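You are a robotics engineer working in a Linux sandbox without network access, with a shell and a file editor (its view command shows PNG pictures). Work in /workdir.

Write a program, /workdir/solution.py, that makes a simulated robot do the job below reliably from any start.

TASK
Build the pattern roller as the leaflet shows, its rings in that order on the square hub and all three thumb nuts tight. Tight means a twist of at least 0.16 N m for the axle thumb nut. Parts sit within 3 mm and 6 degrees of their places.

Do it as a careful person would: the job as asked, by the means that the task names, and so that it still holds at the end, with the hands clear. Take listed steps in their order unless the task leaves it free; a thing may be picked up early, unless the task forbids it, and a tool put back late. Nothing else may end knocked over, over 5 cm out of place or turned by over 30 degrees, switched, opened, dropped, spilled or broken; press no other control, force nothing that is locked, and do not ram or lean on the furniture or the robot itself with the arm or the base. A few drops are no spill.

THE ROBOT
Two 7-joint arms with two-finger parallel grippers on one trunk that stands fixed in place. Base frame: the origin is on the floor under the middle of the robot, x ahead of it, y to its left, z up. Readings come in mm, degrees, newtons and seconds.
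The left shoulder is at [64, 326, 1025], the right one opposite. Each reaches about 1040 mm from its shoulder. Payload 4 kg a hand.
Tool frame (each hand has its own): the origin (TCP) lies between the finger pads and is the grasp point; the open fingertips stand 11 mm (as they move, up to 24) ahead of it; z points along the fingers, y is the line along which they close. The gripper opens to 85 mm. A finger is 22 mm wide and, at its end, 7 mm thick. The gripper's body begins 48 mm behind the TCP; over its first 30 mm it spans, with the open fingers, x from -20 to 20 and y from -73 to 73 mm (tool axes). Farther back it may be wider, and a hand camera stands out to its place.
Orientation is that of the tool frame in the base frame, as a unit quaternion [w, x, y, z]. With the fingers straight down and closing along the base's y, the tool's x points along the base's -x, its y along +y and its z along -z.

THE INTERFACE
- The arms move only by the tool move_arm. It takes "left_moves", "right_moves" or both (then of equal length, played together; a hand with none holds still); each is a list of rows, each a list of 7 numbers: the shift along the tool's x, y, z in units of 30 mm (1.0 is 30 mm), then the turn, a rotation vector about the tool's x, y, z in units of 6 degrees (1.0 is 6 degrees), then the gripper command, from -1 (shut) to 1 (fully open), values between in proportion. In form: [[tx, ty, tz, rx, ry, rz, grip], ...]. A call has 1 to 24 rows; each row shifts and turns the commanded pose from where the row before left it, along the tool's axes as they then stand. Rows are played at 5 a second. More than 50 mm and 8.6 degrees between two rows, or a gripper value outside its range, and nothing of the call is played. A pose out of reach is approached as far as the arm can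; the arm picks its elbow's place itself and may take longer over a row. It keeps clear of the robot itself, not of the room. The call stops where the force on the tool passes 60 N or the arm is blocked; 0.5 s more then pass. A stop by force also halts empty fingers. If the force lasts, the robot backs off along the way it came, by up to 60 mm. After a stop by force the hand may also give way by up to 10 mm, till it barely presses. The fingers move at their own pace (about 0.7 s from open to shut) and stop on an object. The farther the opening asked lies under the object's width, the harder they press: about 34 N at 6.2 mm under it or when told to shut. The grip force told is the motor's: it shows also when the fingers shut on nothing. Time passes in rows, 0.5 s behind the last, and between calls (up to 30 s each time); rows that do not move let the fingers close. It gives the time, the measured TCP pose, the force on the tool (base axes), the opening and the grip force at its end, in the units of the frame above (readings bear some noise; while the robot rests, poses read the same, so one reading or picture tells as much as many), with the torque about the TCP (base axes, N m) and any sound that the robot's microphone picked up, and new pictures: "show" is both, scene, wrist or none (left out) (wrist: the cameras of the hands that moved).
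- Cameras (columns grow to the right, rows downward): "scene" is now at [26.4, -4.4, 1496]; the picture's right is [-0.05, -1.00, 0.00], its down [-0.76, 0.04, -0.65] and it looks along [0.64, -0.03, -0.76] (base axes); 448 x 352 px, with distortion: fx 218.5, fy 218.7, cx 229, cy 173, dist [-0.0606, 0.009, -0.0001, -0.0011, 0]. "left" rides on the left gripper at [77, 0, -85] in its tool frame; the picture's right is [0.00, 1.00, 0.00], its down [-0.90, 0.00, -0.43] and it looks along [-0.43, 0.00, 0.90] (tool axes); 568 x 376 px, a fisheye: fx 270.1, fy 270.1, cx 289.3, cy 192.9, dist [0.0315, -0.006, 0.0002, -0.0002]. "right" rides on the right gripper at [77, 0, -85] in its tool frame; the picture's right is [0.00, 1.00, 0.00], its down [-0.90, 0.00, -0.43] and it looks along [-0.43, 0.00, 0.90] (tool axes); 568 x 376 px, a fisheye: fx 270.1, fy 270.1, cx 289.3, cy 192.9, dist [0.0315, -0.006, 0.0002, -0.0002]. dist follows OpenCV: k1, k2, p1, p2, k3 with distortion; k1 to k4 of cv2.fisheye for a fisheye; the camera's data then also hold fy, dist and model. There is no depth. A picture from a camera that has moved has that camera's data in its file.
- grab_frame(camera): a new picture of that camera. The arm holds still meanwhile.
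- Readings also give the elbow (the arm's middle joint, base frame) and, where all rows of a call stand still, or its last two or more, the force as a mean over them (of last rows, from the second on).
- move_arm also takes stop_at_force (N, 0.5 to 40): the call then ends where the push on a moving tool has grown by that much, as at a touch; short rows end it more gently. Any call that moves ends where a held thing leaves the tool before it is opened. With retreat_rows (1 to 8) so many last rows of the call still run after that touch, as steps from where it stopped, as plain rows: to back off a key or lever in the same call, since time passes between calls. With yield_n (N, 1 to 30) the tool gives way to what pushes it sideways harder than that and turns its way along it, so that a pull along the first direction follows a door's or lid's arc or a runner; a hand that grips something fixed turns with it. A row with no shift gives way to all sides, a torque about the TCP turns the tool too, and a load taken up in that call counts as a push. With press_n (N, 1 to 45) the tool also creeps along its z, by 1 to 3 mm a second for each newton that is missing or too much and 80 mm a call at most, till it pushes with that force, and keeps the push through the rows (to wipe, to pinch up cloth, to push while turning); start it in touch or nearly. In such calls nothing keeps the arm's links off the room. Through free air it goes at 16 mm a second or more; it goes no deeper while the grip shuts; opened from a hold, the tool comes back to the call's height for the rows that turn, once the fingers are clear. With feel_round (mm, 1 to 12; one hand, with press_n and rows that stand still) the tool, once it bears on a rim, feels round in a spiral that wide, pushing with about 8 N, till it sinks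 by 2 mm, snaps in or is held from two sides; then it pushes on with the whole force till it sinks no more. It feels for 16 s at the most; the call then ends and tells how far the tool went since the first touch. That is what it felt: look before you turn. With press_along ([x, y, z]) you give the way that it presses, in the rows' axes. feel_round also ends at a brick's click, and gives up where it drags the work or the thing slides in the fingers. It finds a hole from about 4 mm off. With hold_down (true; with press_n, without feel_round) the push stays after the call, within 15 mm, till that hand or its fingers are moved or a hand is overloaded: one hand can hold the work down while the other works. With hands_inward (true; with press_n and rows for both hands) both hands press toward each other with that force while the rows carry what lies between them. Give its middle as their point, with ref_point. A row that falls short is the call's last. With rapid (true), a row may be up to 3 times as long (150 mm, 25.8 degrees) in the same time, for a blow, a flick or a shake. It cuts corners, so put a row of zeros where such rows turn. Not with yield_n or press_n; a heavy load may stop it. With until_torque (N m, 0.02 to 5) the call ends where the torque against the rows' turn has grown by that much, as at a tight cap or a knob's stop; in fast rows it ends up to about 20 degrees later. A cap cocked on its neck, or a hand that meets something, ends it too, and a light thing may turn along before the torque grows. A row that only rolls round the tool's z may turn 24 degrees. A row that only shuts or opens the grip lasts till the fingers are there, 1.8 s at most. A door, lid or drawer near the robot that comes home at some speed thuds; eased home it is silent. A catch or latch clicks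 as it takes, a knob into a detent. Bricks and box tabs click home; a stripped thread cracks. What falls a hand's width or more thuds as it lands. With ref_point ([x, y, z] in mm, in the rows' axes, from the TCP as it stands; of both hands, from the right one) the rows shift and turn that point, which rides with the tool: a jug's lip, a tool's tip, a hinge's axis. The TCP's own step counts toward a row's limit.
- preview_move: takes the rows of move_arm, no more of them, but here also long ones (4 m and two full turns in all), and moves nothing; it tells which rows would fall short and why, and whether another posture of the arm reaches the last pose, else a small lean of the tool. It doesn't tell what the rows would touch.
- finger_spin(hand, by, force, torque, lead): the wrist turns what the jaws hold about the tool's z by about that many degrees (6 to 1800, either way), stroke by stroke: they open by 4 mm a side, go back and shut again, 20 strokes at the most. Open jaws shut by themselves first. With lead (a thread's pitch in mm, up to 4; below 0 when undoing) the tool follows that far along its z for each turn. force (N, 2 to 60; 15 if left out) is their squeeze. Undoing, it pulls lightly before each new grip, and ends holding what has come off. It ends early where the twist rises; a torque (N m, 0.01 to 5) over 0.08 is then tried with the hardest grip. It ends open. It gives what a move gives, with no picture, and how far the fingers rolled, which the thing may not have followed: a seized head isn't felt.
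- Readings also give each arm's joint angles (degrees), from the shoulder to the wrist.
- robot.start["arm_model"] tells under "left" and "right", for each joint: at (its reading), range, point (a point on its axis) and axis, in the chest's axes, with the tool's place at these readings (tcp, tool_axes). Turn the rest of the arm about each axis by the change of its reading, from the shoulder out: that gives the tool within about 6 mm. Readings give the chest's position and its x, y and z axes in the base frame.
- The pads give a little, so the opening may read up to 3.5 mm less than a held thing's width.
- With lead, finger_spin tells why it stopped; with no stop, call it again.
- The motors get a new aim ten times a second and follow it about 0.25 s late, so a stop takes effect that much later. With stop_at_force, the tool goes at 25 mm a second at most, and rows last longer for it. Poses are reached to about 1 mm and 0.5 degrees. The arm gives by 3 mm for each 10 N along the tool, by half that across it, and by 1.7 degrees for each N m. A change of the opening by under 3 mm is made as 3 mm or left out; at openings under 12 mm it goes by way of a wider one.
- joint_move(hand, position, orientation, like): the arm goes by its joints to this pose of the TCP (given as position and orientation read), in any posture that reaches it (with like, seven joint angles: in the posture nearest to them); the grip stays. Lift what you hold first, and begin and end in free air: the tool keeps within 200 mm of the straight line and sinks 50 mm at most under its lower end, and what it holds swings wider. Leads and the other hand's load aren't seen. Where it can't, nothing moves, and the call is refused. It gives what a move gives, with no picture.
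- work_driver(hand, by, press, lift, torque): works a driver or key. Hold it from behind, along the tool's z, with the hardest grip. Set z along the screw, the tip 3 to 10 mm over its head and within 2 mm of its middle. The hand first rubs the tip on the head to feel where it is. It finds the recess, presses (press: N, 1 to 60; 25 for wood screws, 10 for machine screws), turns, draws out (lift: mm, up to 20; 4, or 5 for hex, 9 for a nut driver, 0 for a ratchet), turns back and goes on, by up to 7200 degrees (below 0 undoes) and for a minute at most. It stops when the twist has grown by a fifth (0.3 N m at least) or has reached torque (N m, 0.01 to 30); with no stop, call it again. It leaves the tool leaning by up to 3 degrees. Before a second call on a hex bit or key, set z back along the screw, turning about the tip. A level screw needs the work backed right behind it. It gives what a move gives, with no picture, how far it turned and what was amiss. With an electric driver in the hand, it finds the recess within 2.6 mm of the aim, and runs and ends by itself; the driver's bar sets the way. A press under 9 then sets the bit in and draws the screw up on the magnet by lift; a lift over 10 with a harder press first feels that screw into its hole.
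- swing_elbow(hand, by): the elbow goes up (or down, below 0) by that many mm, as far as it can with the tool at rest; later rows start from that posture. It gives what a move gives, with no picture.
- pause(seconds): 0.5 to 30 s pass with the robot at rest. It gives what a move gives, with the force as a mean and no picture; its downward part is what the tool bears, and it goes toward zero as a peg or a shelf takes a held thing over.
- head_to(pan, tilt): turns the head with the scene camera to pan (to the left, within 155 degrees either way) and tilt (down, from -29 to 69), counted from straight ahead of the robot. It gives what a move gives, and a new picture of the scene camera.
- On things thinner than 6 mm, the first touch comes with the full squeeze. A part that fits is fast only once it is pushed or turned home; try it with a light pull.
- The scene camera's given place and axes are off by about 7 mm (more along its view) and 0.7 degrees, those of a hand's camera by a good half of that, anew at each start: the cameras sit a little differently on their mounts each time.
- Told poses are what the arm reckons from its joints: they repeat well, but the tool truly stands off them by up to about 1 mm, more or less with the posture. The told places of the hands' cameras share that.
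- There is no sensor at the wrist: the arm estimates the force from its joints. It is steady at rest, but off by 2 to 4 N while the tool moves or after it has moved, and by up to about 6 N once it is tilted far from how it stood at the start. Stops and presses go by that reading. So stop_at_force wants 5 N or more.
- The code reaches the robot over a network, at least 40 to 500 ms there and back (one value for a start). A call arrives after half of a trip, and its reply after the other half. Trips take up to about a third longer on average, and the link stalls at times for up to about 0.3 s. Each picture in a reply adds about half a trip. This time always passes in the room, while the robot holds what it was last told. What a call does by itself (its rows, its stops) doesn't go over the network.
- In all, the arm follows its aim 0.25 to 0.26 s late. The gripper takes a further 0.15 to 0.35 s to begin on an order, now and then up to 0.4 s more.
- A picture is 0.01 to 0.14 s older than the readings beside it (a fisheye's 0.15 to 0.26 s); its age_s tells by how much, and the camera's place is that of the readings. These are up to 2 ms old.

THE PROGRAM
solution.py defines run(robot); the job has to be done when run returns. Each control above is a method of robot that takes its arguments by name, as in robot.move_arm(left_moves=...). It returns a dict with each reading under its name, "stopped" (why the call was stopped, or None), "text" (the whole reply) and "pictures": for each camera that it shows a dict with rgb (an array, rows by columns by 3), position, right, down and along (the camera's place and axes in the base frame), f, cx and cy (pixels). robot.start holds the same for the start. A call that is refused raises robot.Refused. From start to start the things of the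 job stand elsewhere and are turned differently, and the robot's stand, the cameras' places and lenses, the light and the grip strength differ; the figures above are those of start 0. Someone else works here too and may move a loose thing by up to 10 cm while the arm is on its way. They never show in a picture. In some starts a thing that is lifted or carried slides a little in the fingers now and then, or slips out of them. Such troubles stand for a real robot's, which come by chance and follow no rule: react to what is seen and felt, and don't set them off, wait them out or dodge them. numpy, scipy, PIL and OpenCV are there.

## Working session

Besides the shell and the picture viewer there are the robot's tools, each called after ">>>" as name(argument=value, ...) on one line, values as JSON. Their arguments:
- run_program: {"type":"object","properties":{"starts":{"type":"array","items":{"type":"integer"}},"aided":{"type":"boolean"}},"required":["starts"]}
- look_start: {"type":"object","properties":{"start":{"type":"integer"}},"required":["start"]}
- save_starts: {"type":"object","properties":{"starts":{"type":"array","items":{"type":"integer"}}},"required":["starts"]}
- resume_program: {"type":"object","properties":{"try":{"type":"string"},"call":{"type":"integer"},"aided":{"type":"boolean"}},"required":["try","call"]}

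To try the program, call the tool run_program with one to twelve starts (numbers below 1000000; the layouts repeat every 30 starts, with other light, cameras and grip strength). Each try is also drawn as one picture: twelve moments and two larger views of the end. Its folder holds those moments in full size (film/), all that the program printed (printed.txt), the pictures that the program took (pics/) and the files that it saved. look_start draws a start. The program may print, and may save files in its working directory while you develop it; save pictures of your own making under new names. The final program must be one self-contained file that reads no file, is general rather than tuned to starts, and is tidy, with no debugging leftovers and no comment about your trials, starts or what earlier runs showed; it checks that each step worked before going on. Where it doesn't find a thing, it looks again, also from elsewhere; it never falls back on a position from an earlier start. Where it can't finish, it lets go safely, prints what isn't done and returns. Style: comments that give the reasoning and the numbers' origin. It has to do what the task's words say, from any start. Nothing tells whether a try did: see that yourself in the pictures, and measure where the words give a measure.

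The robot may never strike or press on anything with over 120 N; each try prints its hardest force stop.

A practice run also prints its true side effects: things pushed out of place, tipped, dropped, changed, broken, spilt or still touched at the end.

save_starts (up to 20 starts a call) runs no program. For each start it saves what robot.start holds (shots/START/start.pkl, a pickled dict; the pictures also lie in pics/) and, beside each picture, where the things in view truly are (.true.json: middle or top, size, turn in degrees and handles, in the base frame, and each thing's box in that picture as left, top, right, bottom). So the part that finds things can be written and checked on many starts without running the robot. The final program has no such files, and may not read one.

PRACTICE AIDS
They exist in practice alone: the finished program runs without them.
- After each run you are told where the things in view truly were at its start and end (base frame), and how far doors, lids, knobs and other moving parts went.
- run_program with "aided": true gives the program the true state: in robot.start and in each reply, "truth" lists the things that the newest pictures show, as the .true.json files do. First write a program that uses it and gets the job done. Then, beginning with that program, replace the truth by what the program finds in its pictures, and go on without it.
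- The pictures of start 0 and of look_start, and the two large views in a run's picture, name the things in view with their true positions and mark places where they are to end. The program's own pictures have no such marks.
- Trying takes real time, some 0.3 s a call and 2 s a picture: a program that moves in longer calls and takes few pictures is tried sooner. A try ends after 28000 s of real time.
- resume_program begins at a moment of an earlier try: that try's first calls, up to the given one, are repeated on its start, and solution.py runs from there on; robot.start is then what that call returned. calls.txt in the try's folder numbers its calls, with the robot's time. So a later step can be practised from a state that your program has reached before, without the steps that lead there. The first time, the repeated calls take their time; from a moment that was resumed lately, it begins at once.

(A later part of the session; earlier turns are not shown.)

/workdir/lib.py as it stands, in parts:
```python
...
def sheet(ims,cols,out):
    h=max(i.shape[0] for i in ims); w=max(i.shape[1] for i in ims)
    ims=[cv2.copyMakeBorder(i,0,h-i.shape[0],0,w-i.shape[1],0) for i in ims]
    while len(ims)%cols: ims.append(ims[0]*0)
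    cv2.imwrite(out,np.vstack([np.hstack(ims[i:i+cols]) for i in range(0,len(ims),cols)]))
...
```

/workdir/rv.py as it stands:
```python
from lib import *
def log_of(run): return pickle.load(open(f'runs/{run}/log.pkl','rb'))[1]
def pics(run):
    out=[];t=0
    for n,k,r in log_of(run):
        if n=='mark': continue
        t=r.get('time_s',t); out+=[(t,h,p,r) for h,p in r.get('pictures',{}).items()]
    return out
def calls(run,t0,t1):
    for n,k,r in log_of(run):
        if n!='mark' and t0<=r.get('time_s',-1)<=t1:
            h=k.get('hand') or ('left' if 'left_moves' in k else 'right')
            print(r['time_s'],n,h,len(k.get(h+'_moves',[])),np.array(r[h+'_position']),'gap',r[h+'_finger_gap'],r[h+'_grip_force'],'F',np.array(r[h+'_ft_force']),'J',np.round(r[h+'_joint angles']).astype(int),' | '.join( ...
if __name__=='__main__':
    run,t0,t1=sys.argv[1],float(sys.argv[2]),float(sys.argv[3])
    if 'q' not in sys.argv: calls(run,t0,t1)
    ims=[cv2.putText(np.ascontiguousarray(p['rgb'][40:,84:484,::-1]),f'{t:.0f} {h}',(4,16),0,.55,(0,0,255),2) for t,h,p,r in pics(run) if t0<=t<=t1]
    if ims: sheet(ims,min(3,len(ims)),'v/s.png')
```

>>> run_program(starts=[0,2,3,5,8,9,13,14,19,25,26,29])

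```text
start 0: the program ran to its end; ended at 646 s after 271 calls; force stops 0; side effects: pr foam is still touched; picture: runs/021_start0/film.png
truly, at the start (base frame, mm): pattern roller frame middle [719.0, -42.0, 803.0], turned 10.0 degrees; square hub middle [718.0, 286.0, 798.0], turned -128.0 degrees; leaf ring middle [565.0, 372.0, 760.0], turned -95.0 degrees; ring spacer middle [654.0, 276.0, 752.0], turned -95.0 degrees; flower ring middle [710.0, 155.0, 762.0], turned -132.0 degrees; ring spacer middle [622.0, 178.0, 752.0], turned -10.0 degrees; leaf ring middle [656.0, 364.0, 760.0], turned -95.0 degrees; flanged bush middle [573.0, 280.0, 758.0], turned 179.0 degrees; foam feed sleeve middle [823.0, 371.0, 787.0], turned -86.0 degrees; flanged bush middle [552.0, 199.0, 760.0], turned -95.0 degrees; tie sleeve middle [685.0, -146.0, 752.0], turned -5.0 degrees; tie sleeve middle [669.0, -396.0, 765.0], turned -55.0 degrees; roller handle middle [758.0, -343.0, 763.0], turned 85.0 degrees; top plate middle [751.0, -254.0, 759.0], turned -95.0 degrees; axle thumb nut middle [510.0, -300.0, 747.0], turned -106.0 degrees; axle thumb nut middle [569.0, -193.0, 755.0], turned -60.0 degrees
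truly, at the end (base frame, mm): pattern roller frame middle [623.0, 23.0, 803.0], turned -31.0 degrees; square hub middle [615.0, 66.0, 795.0], turned -120.0 degrees; leaf ring middle [615.0, 66.0, 829.0], turned -120.0 degrees; ring spacer middle [615.0, 66.0, 777.0], turned -120.0 degrees; flower ring middle [615.0, 66.0, 795.0], turned -120.0 degrees; leaf ring middle [615.0, 66.0, 761.0], turned -120.0 degrees; flanged bush middle [664.0, 36.0, 755.0], turned 118.0 degrees; foam feed sleeve middle [831.0, 368.0, 786.0], turned -79.0 degrees; flanged bush middle [552.0, 199.0, 760.0], turned -95.0 degrees; tie sleeve middle [685.0, -146.0, 752.0], turned -5.0 degrees; tie sleeve middle [607.0, -5.0, 762.0], turned -4.0 degrees; roller handle middle [758.0, -343.0, 763.0], turned 85.0 degrees; top plate middle [751.0, -254.0, 759.0], turned -95.0 degrees; axle thumb nut middle [510.0, -300.0, 747.0], turned -106.0 degrees; axle thumb nut middle [569.0, -193.0, 755.0], turned -60.0 degrees; axle thumb nut middle [612.0, -366.0, 755.0], turned -60.0 degrees
  File "solution.py", line 1469, in close_on
    arm.go(shift(z=18) @ arm.pose, step=9)
    ~~~~~~^^^^^^^^^^^^^^^^^^^^^^^^^^^^^^^^
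  File "solution.py", line 955, in go
    raise Trouble(f"the {self.name} arm was stopped: {self.reply['stopped']}")
<run_path>.Trouble: the left arm was stopped: stopped in row 2 (left hand): the held thing left the tool; the commanded pose is now the measured one

start 2: the program ran to its end; ended at 1158 s after 447 calls; force stops 0; side effects: pr handle is still touched; picture: runs/021_start2/film.png
truly, at the start (base frame, mm): pattern roller frame middle [684.0, -17.0, 803.0], turned -168.0 degrees; square hub middle [745.0, 377.0, 798.0], turned -136.0 degrees; leaf ring middle [611.0, 395.0, 760.0], turned 88.0 degrees; ring spacer middle [587.0, 258.0, 750.0], turned 177.0 degrees; flower ring middle [857.0, 177.0, 762.0], turned -174.0 degrees; ring spacer middle [697.0, 152.0, 752.0], turned -43.0 degrees; leaf ring middle [726.0, 285.0, 760.0], turned -37.0 degrees; flanged bush middle [640.0, 278.0, 758.0], turned -91.0 degrees; foam feed sleeve middle [860.0, 387.0, 790.0], turned 166.0 degrees; flanged bush middle [639.0, 193.0, 760.0], turned -91.0 degrees; tie sleeve middle [698.0, -210.0, 765.0], turned -4.0 degrees; tie sleeve middle [732.0, -359.0, 765.0], turned -72.0 degrees; roller handle middle [853.0, -404.0, 762.0], turned -131.0 degrees; top plate middle [782.0, -271.0, 759.0], turned -93.0 degrees; axle thumb nut middle [562.0, -317.0, 752.0], turned 75.0 degrees; axle thumb nut middle [604.0, -433.0, 755.0], turned 145.0 degrees
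truly, at the end (base frame, mm): pattern roller frame middle [619.0, 25.0, 803.0], turned -30.0 degrees; square hub middle [610.0, 68.0, 795.0], turned 149.0 degrees; leaf ring middle [610.0, 68.0, 829.0], turned 59.0 degrees; ring spacer middle [610.0, 68.0, 813.0], turned -120.0 degrees; flower ring middle [609.0, 68.0, 795.0], turned 149.0 degrees; ring spacer middle [609.0, 68.0, 777.0], turned -30.0 degrees; leaf ring middle [609.0, 68.0, 761.0], turned -30.0 degrees; foam feed sleeve middle [660.0, 38.0, 795.0], turned 137.0 degrees; flanged bush middle [660.0, 39.0, 834.0], turned -77.0 degrees; tie sleeve middle [602.0, -3.0, 828.0], turned 28.0 degrees; tie sleeve middle [602.0, -2.0, 762.0], turned -29.0 degrees; roller handle middle [576.0, -48.0, 794.0], turned -30.0 degrees; top plate middle [619.0, 26.0, 848.0], turned -30.0 degrees; axle thumb nut middle [603.0, -3.0, 866.0], turned 24.0 degrees; axle thumb nut middle [610.0, 68.0, 866.0], turned -103.0 degrees; axle thumb nut middle [660.0, 39.0, 863.0], turned 47.0 degrees
1092   frame s0.66 [-1.6 -0.3  0.3] 60.1
1092   nut s0.68 h118.6
1092   frame s0.66 [ 0.  -0.   0.1] 60.1
1092   nut s0.68 h118.6
spin z-1.7 R F[ 3.  -1.9 -0.6] t=1157.7 p=[660.   38.9 883.5] F=[-0.2 -2.5 -2.3] M=[ 390. -160. -110.] gap=41.6  fingers rolled: 890.0 | strokes: 6
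1158   frame s0.62 [ 2.1 -0.6 -0. ] 60.2
1158   nut s0.69 h116.4

start 3: the program ran to its end; ended at 981 s after 405 calls; force stops 0; side effects: pr foam is still touched; picture: runs/021_start3/film.png
truly, at the start (base frame, mm): pattern roller frame middle [668.0, -51.0, 803.0], turned -130.0 degrees; square hub middle [782.0, 268.0, 798.0], turned -45.0 degrees; leaf ring middle [526.0, 319.0, 760.0], turned -119.0 degrees; ring spacer middle [709.0, 195.0, 752.0], turned 103.0 degrees; flower ring middle [791.0, 94.0, 762.0], turned 94.0 degrees; ring spacer middle [679.0, 77.0, 750.0], turned 85.0 degrees; leaf ring middle [690.0, 288.0, 760.0], turned 115.0 degrees; flanged bush middle [574.0, 174.0, 758.0], turned 81.0 degrees; foam feed sleeve middle [810.0, 353.0, 787.0], turned 177.0 degrees; flanged bush middle [567.0, 130.0, 760.0], turned -90.0 degrees; tie sleeve middle [534.0, -352.0, 765.0], turned 174.0 degrees; tie sleeve middle [585.0, -455.0, 765.0], turned 35.0 degrees; roller handle middle [708.0, -420.0, 763.0], turned -94.0 degrees; top plate middle [737.0, -287.0, 759.0], turned -94.0 degrees; axle thumb nut middle [520.0, -440.0, 755.0], turned -178.0 degrees; axle thumb nut middle [597.0, -381.0, 755.0], turned 165.0 degrees
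truly, at the end (base frame, mm): pattern roller frame middle [600.0, -43.0, 803.0], turned -31.0 degrees; square hub middle [592.0, 0.0, 795.0], turned -31.0 degrees; leaf ring middle [592.0, 1.0, 829.0], turned 149.0 degrees; ring spacer middle [592.0, 0.0, 777.0], turned 59.0 degrees; flower ring middle [592.0, 0.0, 795.0], turned 60.0 degrees; ring spacer middle [592.0, 0.0, 813.0], turned 60.0 degrees; leaf ring middle [592.0, 0.0, 761.0], turned 59.0 degrees; flanged bush middle [642.0, -30.0, 755.0], turned 17.0 degrees; foam feed sleeve middle [625.0, 210.0, 815.0], turned 163.0 degrees; flanged bush middle [520.0, 61.0, 751.0], turned -104.0 degrees; tie sleeve middle [534.0, -352.0, 765.0], turned 174.0 degrees; tie sleeve middle [583.0, -71.0, 762.0], turned 127.0 degrees; roller handle middle [708.0, -420.0, 763.0], turned -94.0 degrees; top plate middle [737.0, -287.0, 759.0], turned -94.0 degrees; axle thumb nut middle [520.0, -440.0, 755.0], turned -178.0 degrees; axle thumb nut middle [597.0, -381.0, 755.0], turned 165.0 degrees
  File "solution.py", line 1505, in set_down
    self.measure_in_hand(arm, arm.view())
    ~~~~~~~~~~~~~~~~~~~~^^^^^^^^^^^^^^^^^
  File "solution.py", line 1490, in measure_in_hand
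    raise Trouble(f"the {kind.name} sits askew in the fingers")
<run_path>.Trouble: the foam sits askew in the fingers

start 5: the program ran to its end; ended at 1170 s after 505 calls; force stops 0; side effects: pr foam is still touched; picture: runs/021_start5/film.png
truly, at the start (base frame, mm): pattern roller frame middle [706.0, -108.0, 803.0], turned 100.0 degrees; square hub middle [567.0, 70.0, 755.0], turned -170.0 degrees; leaf ring middle [533.0, 368.0, 760.0], turned 19.0 degrees; ring spacer middle [816.0, 268.0, 749.0], turned -10.0 degrees; flower ring middle [687.0, 241.0, 762.0], turned 139.0 degrees; ring spacer middle [670.0, 125.0, 749.0], turned 8.0 degrees; leaf ring middle [670.0, 345.0, 760.0], turned 100.0 degrees; flanged bush middle [550.0, 255.0, 758.0], turned -22.0 degrees; foam feed sleeve middle [757.0, 353.0, 790.0], turned -90.0 degrees; flanged bush middle [567.0, 180.0, 760.0], turned -90.0 degrees; tie sleeve middle [709.0, -352.0, 765.0], turned 93.0 degrees; tie sleeve middle [510.0, -373.0, 757.0], turned -32.0 degrees; roller handle middle [795.0, -442.0, 762.0], turned -106.0 degrees; top plate middle [754.0, -260.0, 759.0], turned -88.0 degrees; axle thumb nut middle [607.0, -235.0, 755.0], turned -118.0 degrees; axle thumb nut middle [641.0, -434.0, 755.0], turned -152.0 degrees
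truly, at the end (base frame, mm): pattern roller frame middle [646.0, 20.0, 803.0], turned -32.0 degrees; square hub middle [638.0, 63.0, 795.0], turned -121.0 degrees; leaf ring middle [638.0, 63.0, 829.0], turned -31.0 degrees; ring spacer middle [638.0, 63.0, 813.0], turned -31.0 degrees; flower ring middle [638.0, 63.0, 795.0], turned 149.0 degrees; ring spacer middle [638.0, 62.0, 777.0], turned 60.0 degrees; leaf ring middle [638.0, 62.0, 761.0], turned 59.0 degrees; flanged bush middle [688.0, 32.0, 755.0], turned -176.0 degrees; foam feed sleeve middle [666.0, 299.0, 774.0], turned 163.0 degrees; flanged bush middle [551.0, 253.0, 759.0], turned -60.0 degrees; tie sleeve middle [629.0, -8.0, 762.0], turned 147.0 degrees; tie sleeve middle [510.0, -373.0, 757.0], turned -32.0 degrees; roller handle middle [795.0, -442.0, 762.0], turned -106.0 degrees; top plate middle [754.0, -260.0, 759.0], turned -88.0 degrees; axle thumb nut middle [607.0, -235.0, 755.0], turned -118.0 degrees; axle thumb nut middle [641.0, -434.0, 755.0], turned -152.0 degrees
  File "solution.py", line 1469, in close_on
    arm.go(shift(z=18) @ arm.pose, step=9)
    ~~~~~~^^^^^^^^^^^^^^^^^^^^^^^^^^^^^^^^
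  File "solution.py", line 955, in go
    raise Trouble(f"the {self.name} arm was stopped: {self.reply['stopped']}")
<run_path>.Trouble: the left arm was stopped: stopped in row 2 (left hand): the held thing left the tool; the commanded pose is now the measured one

start 8: the program ran to its end; ended at 951 s after 358 calls; force stops 0; side effects: pr foam is still touched; picture: runs/021_start8/film.png
truly, at the start (base frame, mm): pattern roller frame middle [703.0, -52.0, 803.0], turned 131.0 degrees; square hub middle [673.0, 248.0, 798.0], turned 125.0 degrees; leaf ring middle [581.0, 344.0, 760.0], turned 114.0 degrees; ring spacer middle [512.0, 242.0, 749.0], turned -84.0 degrees; flower ring middle [746.0, 123.0, 760.0], turned 138.0 degrees; ring spacer middle [662.0, 180.0, 752.0], turned -90.0 degrees; leaf ring middle [678.0, 354.0, 760.0], turned -148.0 degrees; flanged bush middle [525.0, 154.0, 758.0], turned -85.0 degrees; foam feed sleeve middle [817.0, 290.0, 787.0], turned 76.0 degrees; flanged bush middle [567.0, 180.0, 760.0], turned -90.0 degrees; tie sleeve middle [760.0, -149.0, 752.0], turned -2.0 degrees; tie sleeve middle [627.0, -311.0, 765.0], turned 28.0 degrees; roller handle middle [566.0, -457.0, 755.0], turned 92.0 degrees; top plate middle [740.0, -250.0, 759.0], turned -94.0 degrees; axle thumb nut middle [535.0, -179.0, 755.0], turned -39.0 degrees; axle thumb nut middle [516.0, -286.0, 751.0], turned 158.0 degrees
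truly, at the end (base frame, mm): pattern roller frame middle [613.0, 40.0, 803.0], turned -30.0 degrees; square hub middle [604.0, 83.0, 795.0], turned 60.0 degrees; leaf ring middle [605.0, 83.0, 829.0], turned 60.0 degrees; ring spacer middle [604.0, 82.0, 813.0], turned -31.0 degrees; flower ring middle [604.0, 83.0, 795.0], turned 150.0 degrees; leaf ring middle [604.0, 83.0, 761.0], turned 150.0 degrees; flanged bush middle [654.0, 54.0, 755.0], turned 146.0 degrees; foam feed sleeve middle [657.0, 226.0, 816.0], turned 71.0 degrees; flanged bush middle [567.0, 180.0, 760.0], turned -90.0 degrees; tie sleeve middle [760.0, -149.0, 752.0], turned -2.0 degrees; tie sleeve middle [597.0, 12.0, 762.0], turned 32.0 degrees; roller handle middle [566.0, -457.0, 755.0], turned 92.0 degrees; top plate middle [740.0, -250.0, 759.0], turned -94.0 degrees; axle thumb nut middle [535.0, -179.0, 755.0], turned -39.0 degrees; axle thumb nut middle [516.0, -286.0, 751.0], turned 158.0 degrees; axle thumb nut middle [779.0, -343.0, 755.0], turned 14.0 degrees
  File "solution.py", line 1505, in set_down
    self.measure_in_hand(arm, arm.view())
    ~~~~~~~~~~~~~~~~~~~~^^^^^^^^^^^^^^^^^
  File "solution.py", line 1490, in measure_in_hand
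    raise Trouble(f"the {kind.name} sits askew in the fingers")
<run_path>.Trouble: the foam sits askew in the fingers

start 9: the program ran to its end; ended at 792 s after 331 calls; force stops 0; side effects: pr foam is still touched; picture: runs/021_start9/film.png
truly, at the start (base frame, mm): pattern roller frame middle [644.0, -38.0, 803.0], turned -147.0 degrees; square hub middle [762.0, 246.0, 798.0], turned -114.0 degrees; leaf ring middle [557.0, 342.0, 760.0], turned -87.0 degrees; ring spacer middle [636.0, 278.0, 752.0], turned 179.0 degrees; flower ring middle [759.0, 153.0, 762.0], turned 174.0 degrees; ring spacer middle [649.0, 132.0, 752.0], turned -61.0 degrees; leaf ring middle [660.0, 365.0, 760.0], turned 54.0 degrees; flanged bush middle [573.0, 229.0, 758.0], turned 128.0 degrees; foam feed sleeve middle [749.0, 351.0, 790.0], turned -87.0 degrees; flanged bush middle [567.0, 169.0, 760.0], turned -87.0 degrees; tie sleeve middle [552.0, -147.0, 752.0], turned 6.0 degrees; tie sleeve middle [488.0, -234.0, 752.0], turned -83.0 degrees; roller handle middle [736.0, -430.0, 763.0], turned 52.0 degrees; top plate middle [733.0, -255.0, 759.0], turned -90.0 degrees; axle thumb nut middle [560.0, -379.0, 755.0], turned 23.0 degrees; axle thumb nut middle [549.0, -456.0, 749.0], turned -164.0 degrees
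truly, at the end (base frame, mm): pattern roller frame middle [601.0, 42.0, 803.0], turned -28.0 degrees; square hub middle [591.0, 85.0, 795.0], turned -118.0 degrees; leaf ring middle [592.0, 85.0, 829.0], turned -118.0 degrees; flower ring middle [591.0, 85.0, 795.0], turned 152.0 degrees; ring spacer middle [591.0, 84.0, 813.0], turned -118.0 degrees; leaf ring middle [591.0, 85.0, 761.0], turned -28.0 degrees; flanged bush middle [642.0, 57.0, 755.0], turned 53.0 degrees; foam feed sleeve middle [644.0, 57.0, 918.0], turned -98.0 degrees; flanged bush middle [568.0, 173.0, 760.0], turned -87.0 degrees; tie sleeve middle [552.0, -147.0, 752.0], turned 6.0 degrees; tie sleeve middle [586.0, 14.0, 762.0], turned -64.0 degrees; roller handle middle [736.0, -430.0, 763.0], turned 52.0 degrees; top plate middle [733.0, -255.0, 759.0], turned -90.0 degrees; axle thumb nut middle [560.0, -379.0, 755.0], turned 23.0 degrees; axle thumb nut middle [549.0, -456.0, 749.0], turned -164.0 degrees; axle thumb nut middle [730.0, -339.0, 755.0], turned 82.0 degrees
  File "solution.py", line 1621, in sight
    self.measure_in_hand(arm, view)
    ~~~~~~~~~~~~~~~~~~~~^^^^^^^^^^^
  File "solution.py", line 1490, in measure_in_hand
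    raise Trouble(f"the {kind.name} sits askew in the fingers")
<run_path>.Trouble: the foam sits askew in the fingers

start 13: the program ran to its end; ended at 653 s after 270 calls; force stops 0; side effects: none; picture: runs/021_start13/film.png
truly, at the start (base frame, mm): pattern roller frame middle [620.0, -179.0, 803.0], turned -118.0 degrees; square hub middle [774.0, 186.0, 798.0], turned 89.0 degrees; leaf ring middle [510.0, 103.0, 757.0], turned -1.0 degrees; ring spacer middle [638.0, 165.0, 752.0], turned 108.0 degrees; flower ring middle [796.0, 43.0, 762.0], turned -128.0 degrees; ring spacer middle [530.0, 289.0, 751.0], turned 17.0 degrees; leaf ring middle [667.0, 252.0, 760.0], turned -93.0 degrees; flanged bush middle [532.0, 199.0, 758.0], turned 79.0 degrees; foam feed sleeve middle [767.0, 246.0, 790.0], turned -93.0 degrees; flanged bush middle [567.0, 84.0, 760.0], turned -93.0 degrees; tie sleeve middle [656.0, -539.0, 765.0], turned -177.0 degrees; tie sleeve middle [834.0, -447.0, 752.0], turned -104.0 degrees; roller handle middle [670.0, -454.0, 763.0], turned 115.0 degrees; top plate middle [733.0, -355.0, 759.0], turned -90.0 degrees; axle thumb nut middle [650.0, -318.0, 755.0], turned -132.0 degrees; axle thumb nut middle [512.0, -289.0, 749.0], turned -24.0 degrees
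truly, at the end (base frame, mm): pattern roller frame middle [600.0, -56.0, 803.0], turned -30.0 degrees; square hub middle [774.0, 186.0, 798.0], turned 89.0 degrees; leaf ring middle [510.0, 103.0, 757.0], turned -1.0 degrees; ring spacer middle [638.0, 165.0, 752.0], turned 108.0 degrees; flower ring middle [796.0, 43.0, 762.0], turned -128.0 degrees; ring spacer middle [530.0, 289.0, 751.0], turned 17.0 degrees; leaf ring middle [667.0, 252.0, 760.0], turned -93.0 degrees; flanged bush middle [655.0, 49.0, 759.0], turned -105.0 degrees; foam feed sleeve middle [767.0, 246.0, 790.0], turned -93.0 degrees; flanged bush middle [567.0, 211.0, 759.0], turned -134.0 degrees; tie sleeve middle [584.0, -84.0, 762.0], turned -112.0 degrees; tie sleeve middle [834.0, -447.0, 752.0], turned -104.0 degrees; roller handle middle [670.0, -454.0, 763.0], turned 115.0 degrees; top plate middle [733.0, -355.0, 759.0], turned -90.0 degrees; axle thumb nut middle [650.0, -318.0, 755.0], turned -132.0 degrees; axle thumb nut middle [512.0, -289.0, 749.0], turned -24.0 degrees
  File "solution.py", line 1557, in fetch
    return self.take(part, goals, fitting)
           ~~~~~~~~~^^^^^^^^^^^^^^^^^^^^^^
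  File "solution.py", line 1429, in take
    raise Trouble(f"there is no room to grip the {part.kind.name}")
<run_path>.Trouble: there is no room to grip the bush

start 14: the program ran to its end; ended at 975 s after 395 calls; force stops 0; side effects: pr handle is still touched; picture: runs/021_start14/film.png
truly, at the start (base frame, mm): pattern roller frame middle [559.0, 56.0, 803.0], turned -171.0 degrees; square hub middle [731.0, 418.0, 798.0], turned 158.0 degrees; leaf ring middle [505.0, 441.0, 759.0], turned -149.0 degrees; ring spacer middle [676.0, 323.0, 752.0], turned -5.0 degrees; flower ring middle [789.0, 297.0, 761.0], turned -54.0 degrees; ring spacer middle [613.0, 253.0, 752.0], turned 163.0 degrees; leaf ring middle [598.0, 385.0, 760.0], turned 44.0 degrees; flanged bush middle [711.0, 225.0, 754.0], turned -29.0 degrees; foam feed sleeve middle [788.0, 485.0, 790.0], turned 172.0 degrees; flanged bush middle [549.0, 289.0, 760.0], turned -92.0 degrees; tie sleeve middle [639.0, -185.0, 765.0], turned -31.0 degrees; tie sleeve middle [595.0, -240.0, 765.0], turned 174.0 degrees; roller handle middle [782.0, -244.0, 763.0], turned -144.0 degrees; top plate middle [734.0, -122.0, 759.0], turned -83.0 degrees; axle thumb nut middle [701.0, -292.0, 755.0], turned 141.0 degrees; axle thumb nut middle [541.0, -323.0, 752.0], turned -52.0 degrees
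truly, at the end (base frame, mm): pattern roller frame middle [610.0, 57.0, 803.0], turned -29.0 degrees; square hub middle [600.0, 99.0, 795.0], turned 151.0 degrees; leaf ring middle [600.0, 99.0, 829.0], turned -119.0 degrees; ring spacer middle [600.0, 100.0, 777.0], turned -29.0 degrees; flower ring middle [600.0, 99.0, 795.0], turned -119.0 degrees; ring spacer middle [601.0, 99.0, 813.0], turned 150.0 degrees; leaf ring middle [600.0, 100.0, 761.0], turned -29.0 degrees; foam feed sleeve middle [651.0, 73.0, 795.0], turned 158.0 degrees; flanged bush middle [652.0, 72.0, 834.0], turned -7.0 degrees; tie sleeve middle [595.0, 28.0, 762.0], turned 37.0 degrees; tie sleeve middle [595.0, 29.0, 828.0], turned -130.0 degrees; roller handle middle [570.0, -17.0, 794.0], turned -28.0 degrees; top plate middle [611.0, 58.0, 848.0], turned -29.0 degrees; axle thumb nut middle [601.0, 100.0, 866.0], turned 170.0 degrees; axle thumb nut middle [595.0, 29.0, 866.0], turned 124.0 degrees; axle thumb nut middle [651.0, 72.0, 863.0], turned -149.0 degrees
909   frame s0.69 [-1.7 -0.5 -0.1] 61.8
909   nut s0.66 h118.9
909   frame s0.68 [-0. -0. -0.] 61.8
909   nut s0.66 h118.9
spin z-3.0 R F[-1.8  3.4  0.5] t=974.4 p=[651.   72.2 882.2] F=[ 1.  -1.   1.8] M=[370. 240. -50.] gap=41.6  fingers rolled: 900.0 | strokes: 6
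974   frame s0.59 [ 2.6  0.2 -0. ] 61.4
974   nut s0.74 h115.6

start 19: the program ran to its end; ended at 869 s after 359 calls; force stops 0; side effects: pr foam is still touched; picture: runs/021_start19/film.png
truly, at the start (base frame, mm): pattern roller frame middle [695.0, -65.0, 803.0], turned -176.0 degrees; square hub middle [933.0, 192.0, 754.0], turned -9.0 degrees; leaf ring middle [566.0, 270.0, 759.0], turned -2.0 degrees; ring spacer middle [648.0, 206.0, 752.0], turned 47.0 degrees; flower ring middle [737.0, 206.0, 762.0], turned 106.0 degrees; ring spacer middle [738.0, 94.0, 752.0], turned 88.0 degrees; leaf ring middle [707.0, 303.0, 760.0], turned -90.0 degrees; flanged bush middle [574.0, 178.0, 758.0], turned 20.0 degrees; foam feed sleeve middle [850.0, 319.0, 790.0], turned 4.0 degrees; flanged bush middle [617.0, 130.0, 760.0], turned -90.0 degrees; tie sleeve middle [827.0, -191.0, 752.0], turned -25.0 degrees; tie sleeve middle [654.0, -372.0, 765.0], turned 10.0 degrees; roller handle middle [739.0, -478.0, 763.0], turned 78.0 degrees; top plate middle [772.0, -298.0, 759.0], turned -87.0 degrees; axle thumb nut middle [735.0, -385.0, 755.0], turned 47.0 degrees; axle thumb nut middle [715.0, -223.0, 751.0], turned -166.0 degrees
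truly, at the end (base frame, mm): pattern roller frame middle [621.0, -23.0, 803.0], turned -31.0 degrees; square hub middle [613.0, 20.0, 795.0], turned 149.0 degrees; leaf ring middle [613.0, 20.0, 829.0], turned -121.0 degrees; ring spacer middle [613.0, 20.0, 777.0], turned 59.0 degrees; flower ring middle [613.0, 20.0, 795.0], turned 59.0 degrees; ring spacer middle [613.0, 20.0, 813.0], turned 59.0 degrees; leaf ring middle [613.0, 20.0, 761.0], turned 150.0 degrees; flanged bush middle [663.0, -10.0, 755.0], turned -58.0 degrees; foam feed sleeve middle [627.0, 224.0, 816.0], turned 14.0 degrees; flanged bush middle [617.0, 130.0, 760.0], turned -90.0 degrees; tie sleeve middle [827.0, -191.0, 752.0], turned -25.0 degrees; tie sleeve middle [605.0, -51.0, 762.0], turned 31.0 degrees; roller handle middle [739.0, -478.0, 763.0], turned 78.0 degrees; top plate middle [772.0, -298.0, 759.0], turned -87.0 degrees; axle thumb nut middle [735.0, -385.0, 755.0], turned 47.0 degrees; axle thumb nut middle [715.0, -223.0, 751.0], turned -166.0 degrees
  File "solution.py", line 1505, in set_down
    self.measure_in_hand(arm, arm.view())
    ~~~~~~~~~~~~~~~~~~~~^^^^^^^^^^^^^^^^^
  File "solution.py", line 1490, in measure_in_hand
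    raise Trouble(f"the {kind.name} sits askew in the fingers")
<run_path>.Trouble: the foam sits askew in the fingers

start 25: the program ran to its end; ended at 175 s after 76 calls; force stops 0; side effects: pr tie1 is still touched; picture: runs/021_start25/film.png
truly, at the start (base frame, mm): pattern roller frame middle [704.0, -149.0, 803.0], turned 116.0 degrees; square hub middle [816.0, 299.0, 790.0], turned 138.0 degrees; leaf ring middle [575.0, 241.0, 760.0], turned -91.0 degrees; ring spacer middle [707.0, 158.0, 752.0], turned 4.0 degrees; flower ring middle [726.0, 37.0, 762.0], turned -93.0 degrees; ring spacer middle [645.0, 40.0, 752.0], turned -115.0 degrees; leaf ring middle [728.0, 253.0, 760.0], turned 72.0 degrees; flanged bush middle [530.0, 60.0, 758.0], turned -166.0 degrees; foam feed sleeve middle [510.0, 165.0, 787.0], turned 87.0 degrees; flanged bush middle [574.0, 68.0, 760.0], turned -91.0 degrees; tie sleeve middle [763.0, -576.0, 752.0], turned -178.0 degrees; tie sleeve middle [679.0, -536.0, 765.0], turned 6.0 degrees; roller handle middle [714.0, -490.0, 763.0], turned -90.0 degrees; top plate middle [733.0, -355.0, 759.0], turned -90.0 degrees; axle thumb nut middle [510.0, -487.0, 749.0], turned -165.0 degrees; axle thumb nut middle [526.0, -557.0, 749.0], turned 129.0 degrees
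truly, at the end (base frame, mm): pattern roller frame middle [589.0, -57.0, 803.0], turned -30.0 degrees; square hub middle [816.0, 299.0, 790.0], turned 138.0 degrees; leaf ring middle [575.0, 241.0, 760.0], turned -91.0 degrees; ring spacer middle [707.0, 158.0, 752.0], turned 4.0 degrees; flower ring middle [726.0, 37.0, 762.0], turned -93.0 degrees; ring spacer middle [645.0, 40.0, 752.0], turned -115.0 degrees; leaf ring middle [728.0, 253.0, 760.0], turned 72.0 degrees; flanged bush middle [530.0, 60.0, 758.0], turned -166.0 degrees; foam feed sleeve middle [510.0, 165.0, 787.0], turned 87.0 degrees; flanged bush middle [574.0, 68.0, 760.0], turned -91.0 degrees; tie sleeve middle [763.0, -576.0, 752.0], turned -178.0 degrees; tie sleeve middle [550.0, -329.0, 939.0], turned 67.0 degrees; roller handle middle [714.0, -490.0, 763.0], turned -90.0 degrees; top plate middle [733.0, -355.0, 759.0], turned -90.0 degrees; axle thumb nut middle [510.0, -487.0, 749.0], turned -165.0 degrees; axle thumb nut middle [526.0, -557.0, 749.0], turned 129.0 degrees
           ~~~~~~~~~~~~^^
Refused: it found no way there; nothing moved

start 26: the program ran to its end; ended at 1018 s after 431 calls; force stops 0; side effects: pr handle is still touched; picture: runs/021_start26/film.png
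truly, at the start (base frame, mm): pattern roller frame middle [622.0, 18.0, 803.0], turned 57.0 degrees; square hub middle [735.0, 234.0, 798.0], turned -120.0 degrees; leaf ring middle [588.0, 284.0, 760.0], turned -10.0 degrees; ring spacer middle [769.0, 306.0, 752.0], turned 15.0 degrees; flower ring middle [749.0, 136.0, 761.0], turned -169.0 degrees; ring spacer middle [612.0, 198.0, 752.0], turned 171.0 degrees; leaf ring middle [644.0, 359.0, 760.0], turned -90.0 degrees; flanged bush middle [707.0, 301.0, 758.0], turned 79.0 degrees; foam feed sleeve middle [803.0, 402.0, 787.0], turned 21.0 degrees; flanged bush middle [556.0, 185.0, 760.0], turned -90.0 degrees; tie sleeve middle [599.0, -262.0, 765.0], turned -63.0 degrees; tie sleeve middle [642.0, -285.0, 765.0], turned -92.0 degrees; roller handle middle [813.0, -384.0, 763.0], turned -25.0 degrees; top plate middle [771.0, -216.0, 759.0], turned -92.0 degrees; axle thumb nut middle [736.0, -400.0, 755.0], turned 52.0 degrees; axle thumb nut middle [734.0, -302.0, 755.0], turned 87.0 degrees
truly, at the end (base frame, mm): pattern roller frame middle [621.0, 31.0, 803.0], turned -30.0 degrees; square hub middle [612.0, 74.0, 795.0], turned -119.0 degrees; leaf ring middle [612.0, 74.0, 829.0], turned -30.0 degrees; ring spacer middle [612.0, 74.0, 813.0], turned -30.0 degrees; flower ring middle [613.0, 74.0, 795.0], turned -120.0 degrees; ring spacer middle [612.0, 74.0, 777.0], turned 150.0 degrees; leaf ring middle [613.0, 74.0, 761.0], turned -120.0 degrees; foam feed sleeve middle [662.0, 46.0, 795.0], turned 2.0 degrees; flanged bush middle [662.0, 45.0, 834.0], turned -75.0 degrees; tie sleeve middle [605.0, 3.0, 827.0], turned 165.0 degrees; tie sleeve middle [605.0, 3.0, 762.0], turned -33.0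 degrees; roller handle middle [580.0, -43.0, 794.0], turned -30.0 degrees; top plate middle [621.0, 32.0, 848.0], turned -30.0 degrees; axle thumb nut middle [612.0, 74.0, 866.0], turned 103.0 degrees; axle thumb nut middle [663.0, 45.0, 863.0], turned -52.0 degrees; axle thumb nut middle [605.0, 3.0, 866.0], turned 152.0 degrees
952   frame s0.66 [-2.  -0.6 -0.4] 60.7
952   nut s0.67 h118.6
952   frame s0.66 [-0.  -0.  -0.1] 60.7
952   nut s0.67 h118.7
spin z-2.0 R F[ 0.6 -0.5  0.9] t=1018.3 p=[663.1  45.6 883.3] F=[ 1.4 -0.5 -1. ] M=[ 20. 240. 150.] gap=41.6  fingers rolled: 890.0 | strokes: 6
1018   frame s0.64 [ 0.7 -0.   0.1] 60.8
1018   nut s0.68 h116.2

start 29: the program ran to its end; ended at 763 s after 312 calls; force stops 0; side effects: pr foam is still touched; picture: runs/021_start29/film.png
truly, at the start (base frame, mm): pattern roller frame middle [674.0, 98.0, 803.0], turned -65.0 degrees; square hub middle [740.0, 387.0, 798.0], turned 15.0 degrees; leaf ring middle [512.0, 423.0, 758.0], turned -7.0 degrees; ring spacer middle [618.0, 347.0, 752.0], turned 91.0 degrees; flower ring middle [757.0, 277.0, 762.0], turned -90.0 degrees; ring spacer middle [686.0, 296.0, 752.0], turned 117.0 degrees; leaf ring middle [648.0, 429.0, 760.0], turned -35.0 degrees; flanged bush middle [510.0, 222.0, 750.0], turned -26.0 degrees; foam feed sleeve middle [822.0, 408.0, 787.0], turned -5.0 degrees; flanged bush middle [567.0, 280.0, 760.0], turned -90.0 degrees; tie sleeve middle [761.0, -231.0, 765.0], turned 105.0 degrees; tie sleeve middle [516.0, -47.0, 752.0], turned 6.0 degrees; roller handle middle [752.0, -310.0, 763.0], turned 80.0 degrees; top plate middle [733.0, -155.0, 759.0], turned -90.0 degrees; axle thumb nut middle [647.0, -78.0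, 751.0], turned -7.0 degrees; axle thumb nut middle [511.0, -132.0, 750.0], turned 93.0 degrees
truly, at the end (base frame, mm): pattern roller frame middle [652.0, 74.0, 803.0], turned -29.0 degrees; square hub middle [643.0, 117.0, 795.0], turned -30.0 degrees; leaf ring middle [642.0, 117.0, 829.0], turned -120.0 degrees; ring spacer middle [643.0, 116.0, 813.0], turned 60.0 degrees; flower ring middle [643.0, 117.0, 795.0], turned -120.0 degrees; leaf ring middle [643.0, 117.0, 761.0], turned -30.0 degrees; flanged bush middle [693.0, 88.0, 755.0], turned -168.0 degrees; foam feed sleeve middle [551.0, 179.0, 806.0], turned -60.0 degrees; flanged bush middle [567.0, 280.0, 760.0], turned -90.0 degrees; tie sleeve middle [636.0, 46.0, 762.0], turned 117.0 degrees; tie sleeve middle [516.0, -47.0, 752.0], turned 6.0 degrees; roller handle middle [752.0, -310.0, 763.0], turned 80.0 degrees; top plate middle [733.0, -155.0, 759.0], turned -90.0 degrees; axle thumb nut middle [647.0, -78.0, 751.0], turned -7.0 degrees; axle thumb nut middle [511.0, -132.0, 750.0], turned 93.0 degrees; axle thumb nut middle [623.0, -211.0, 755.0], turned -117.0 degrees
  File "solution.py", line 1505, in set_down
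    self.measure_in_hand(arm, arm.view())
    ~~~~~~~~~~~~~~~~~~~~^^^^^^^^^^^^^^^^^
  File "solution.py", line 1490, in measure_in_hand
    raise Trouble(f"the {kind.name} sits askew in the fingers")
<run_path>.Trouble: the foam sits askew in the fingers
```

```bash
cd /workdir
cat > tro.sh <<'EOF'
#!/bin/sh
for d in $(ls -d runs/$1_* | sort -t t -k3 -n); do echo "== $d"; awk '/STEP/{s=$3" "$4} /TROUBLE/{print "["s"] " substr($0,1,150)}' $d/notes.txt; done
EOF
chmod +x tro.sh; ./tro.sh 021 | sed 's/TROUBLE//; s/; the commanded.*//; s/stopped: stopped/stopped/'
```

```text
== runs/021_start0
[8 foam] 395  the left arm was stopped in row 2 (left hand): the held thing left the tool
[8 foam] 397  the left arm was stopped in row 3 (left hand): the held thing left the tool
[8 foam] 476  the left arm was stopped in row 2 (left hand): the held thing left the tool
[8 foam] 561  the left arm was stopped in row 2 (left hand): the held thing left the tool
[8 foam] 646  the left arm was stopped in row 2 (left hand): the held thing left the tool
== runs/021_start2
[8 foam] 412  the frame is no longer where it was
[8 foam] 511  the frame is no longer where it was
[8 foam] 602  the foam sits askew in the fingers
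[8 foam] 710  the frame is no longer where it was
== runs/021_start3
[0 sleeve] 128  the sleeve is no longer where it was
[1 bush] 304  there is no room to grip the bush
[8 foam] 602  the frame is no longer where it was
[8 foam] 700  the frame is no longer where it was
[8 foam] 795  the foam sits askew in the fingers
[8 foam] 890  the foam sits askew in the fingers
[8 foam] 981  the foam sits askew in the fingers
== runs/021_start5
[1 bush] 216  the bush isn't seen at its seat
[1 bush] 336  there is no room to grip the bush
[2 hub] 536  the hub doesn't go down its post
[2 hub] 542  the left arm fell short
[8 foam] 814  the left arm was stopped in row 4 (left hand): the held thing left the tool
[8 foam] 897  the fingers didn't get round the foam
[8 foam] 992  the fingers didn't get round the foam
[8 foam] 1071  there is no room to grip the foam
[8 foam] 1170  the left arm was stopped in row 2 (left hand): the held thing left the tool
== runs/021_start8
[1 bush] 218  the bush is no longer where it was
[8 foam] 553  the foam sits askew in the fingers
[8 foam] 648  the left arm was stopped in row 2 (left hand): the held thing left the tool
[8 foam] 746  the foam sits askew in the fingers
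[8 foam] 849  the foam sits askew in the fingers
[8 foam] 951  the foam sits askew in the fingers
== runs/021_start9
[8 foam] 423  the left arm was stopped in row 2 (left hand): the held thing left the tool
[8 foam] 509  the foam sits askew in the fingers
[8 foam] 607  the foam sits askew in the fingers
[8 foam] 696  the foam sits askew in the fingers
[8 foam] 792  the foam sits askew in the fingers
== runs/021_start13
[1 bush] 195  the left arm was stopped in row 18 (left hand): the held thing left the tool
[1 bush] 240  there is no room to grip the bush
[1 bush] 408  there is no room to grip the bush
[1 bush] 536  there is no room to grip the bush
[1 bush] 653  there is no room to grip the bush
== runs/021_start14
[6 spacer] 348  the spacer doesn't keep still
[14 nut] 746  the fingers didn't get round the nut
== runs/021_start19
[3 leaf] 257  the leaf is no longer where it was
[8 foam] 501  the foam sits askew in the fingers
[8 foam] 595  the foam sits askew in the fingers
[8 foam] 683  the foam sits askew in the fingers
[8 foam] 776  the foam sits askew in the fingers
[8 foam] 868  the foam sits askew in the fingers
== runs/021_start25
[0 sleeve] 154  the sleeve sits askew in the fingers
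[0 sleeve] 162  it found no way there; nothing moved
[0 sleeve] 166  it found no way there; nothing moved
[0 sleeve] 170  it found no way there; nothing moved
[0 sleeve] 175  it found no way there; nothing moved
== runs/021_start26
[] 109  the frame has slipped out of the fingers
[0 sleeve] 233  the right arm was stopped in row 10 (right hand): the held thing left the tool
[8 foam] 585  the frame is no longer where it was
== runs/021_start29
[8 foam] 394  the foam sits askew in the fingers
[8 foam] 482  the foam sits askew in the fingers
[8 foam] 575  the foam sits askew in the fingers
[8 foam] 672  the foam sits askew in the fingers
[8 foam] 762  the foam sits askew in the fingers
```

```bash
cd /workdir && for s in 0 2 14 29; do echo == $s; awk '/STEP 8/{p=1} p{print substr($0,1,150); n++} n>12{exit}' runs/021_start$s/notes.txt; done; rm -f v/s.png; cat > mp.py <<'EOF'
# mp.py RUN:t RUN:t ... -> pictures nearest to these times
from rv import *
ims=[]
for a in sys.argv[1:]:
    r,t=a.split(':'); r=r.replace('s','_start'); P=pics(r)
    for tt in t.split(','):
        t1,h,p,_=min(P,key=lambda e:abs(e[0]-float(tt)))
        ims.append(cv2.putText(np.ascontiguousarray(p['rgb'][20:,84:484,::-1]),f'{r[4:]} {t1:.0f} {h}',(4,16),0,.55,(0,0,255),2))
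sheet(ims,min(3,len(ims)),'v/s.png')
EOF
python3 mp.py 021s0:392 021s2:412,602 021s29:394 021s19:501 021s9:509
```

```text
== 0
373 STEP 8 foam on the foam axle at 13 mm
373  plan foam left cost 0.1 at [822. 371. 787.] tilt 11 pick az-6/l34 put az-17/l45
385   look foam s0.77 moved 0.8 0.2
387   look foam s0.53 moved 1.5 0.7
392   grip short 0.5 gap 49.6 16.3N F[-1.7  1.2  0. ] stopped in row 1 (left hand): the held thing left the tool; the commanded pose is now the measur
395 TROUBLE the left arm was stopped: stopped in row 2 (left hand): the held thing left the tool; the commanded pose is now the measured one
397 TROUBLE the left arm was stopped: stopped in row 3 (left hand): the held thing left the tool; the commanded pose is now the measured one
442 stock 0.73 sle79 pla81 han70 nut79 nut80 nut77 bus70 foa75
442  plan foam left cost 0.1 at [825. 371. 786.] tilt 10 pick az-4/l25 put az-8/l35
467   look foam s0.80 moved 0.9 0.4
469   look foam s0.66 moved 1.7 0.2
474   grip short 0.6 gap 41.5 3.2N F[-1.7 -0.2  0.7] stopped in row 1 (left hand): the held thing left the tool; the commanded pose is now the measure
476 TROUBLE the left arm was stopped: stopped in row 2 (left hand): the held thing left the tool; the commanded pose is now the measured one
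== 2
392 STEP 8 foam on the foam axle at 13 mm
392  plan foam left cost 1.1 at [859. 388. 790.] tilt 0 pick az-1/l24 put az-14/l24
399   look foam s0.92 moved 0.7 0.7
401   look foam s0.82 moved 0.9 0.3
405   grip short 0.9 gap 41.6 3.2N F[-0.1 -0.2  2.7] 
412   hand s0.40 [-0.1  0.3 -4.1] [0.1 0.5 0. ]
412   frame s0.00 [0. 0. 0.] 60.8
412 TROUBLE the frame is no longer where it was
421   down [-0.2 -0.2 -0.6] F[-0.6  0.1 -0.9] 
466 stock 0.65 sle90 pla81 nut84 nut82 foa68 han67 nut63 bus63
466  plan foam left cost 1.6 at [859. 387. 790.] tilt 0 pick az4/l24 put az-10/l24
498   look foam s0.90 moved 0.9 0.9
500   look foam s0.75 moved 1.5 0.1
== 14
471 STEP 8 foam on the foam axle at 13 mm
471  plan foam left cost 1.0 at [786. 485. 790.] tilt 0 pick az10/l24 put az-8/l24
478   look foam s0.92 moved 2.2 1.5
480   look foam s0.83 moved 2.5 0.3
485   grip short 0.7 gap 41.9 3.4N F[1.1 0.7 4.1] 
492   hand s0.41 [-1.3 -0.2 -3.6] [-0.1 -0.5 -0. ]
492   frame s1.00 [-0.5 -0.8  0. ] 61.9
502   lower h20.7/13 off[0. 0.] F[1.6 1.5 2.3] stopped in row 2
502   hand s0.42 [0.2 0.2 0.3] [ 0.1 -0.6  0. ]
507   lower h23.1/13 off[0.9 0. ] F[0.  1.5 2.1] stopped in row 7
511   lower h22.2/13 off[0.5 0.8] F[-2.2  1.1  4. ] stopped in row 8
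515   lower h21.9/13 off[-0.4  0.8] F[0.2 1.3 2.5] stopped in row 5
518   lower h20.4/13 off[-0.9  0. ] F[-0.1  0.7  2.8] stopped in row 6
== 29
363 STEP 8 foam on the foam axle at 13 mm
363  plan foam left cost 0.3 at [820. 408. 786.] tilt 12 pick az-0/l23 put az-49/l35
382   look foam s0.91 moved 1.2 0.4
384   look foam s0.77 moved 1.5 0.1
388   grip short 0.4 gap 41.2 3.2N F[-0.6 -1.9  0.6] 
394   hand s0.33 [ 1.2 -0.2 -5. ] [ 0.1 -8.7 -0. ]
394 TROUBLE the foam sits askew in the fingers
401   down [ 0.3 -0.7  0. ] F[-0.9 -1.5  1.6] 
443 stock 0.59 sle71 pla76 han73 nut75 nut75 foa71 nut62 bus64
443  plan foam left cost 0.2 at [821. 408. 786.] tilt 12 pick az-1/l23 put az-51/l35
471   look foam s0.90 moved 1.2 0.2
473   look foam s0.77 moved 1.6 0.6
476   grip short 0.9 gap 40.8 3.0N F[-1.1 -1.1  4.4] 
```

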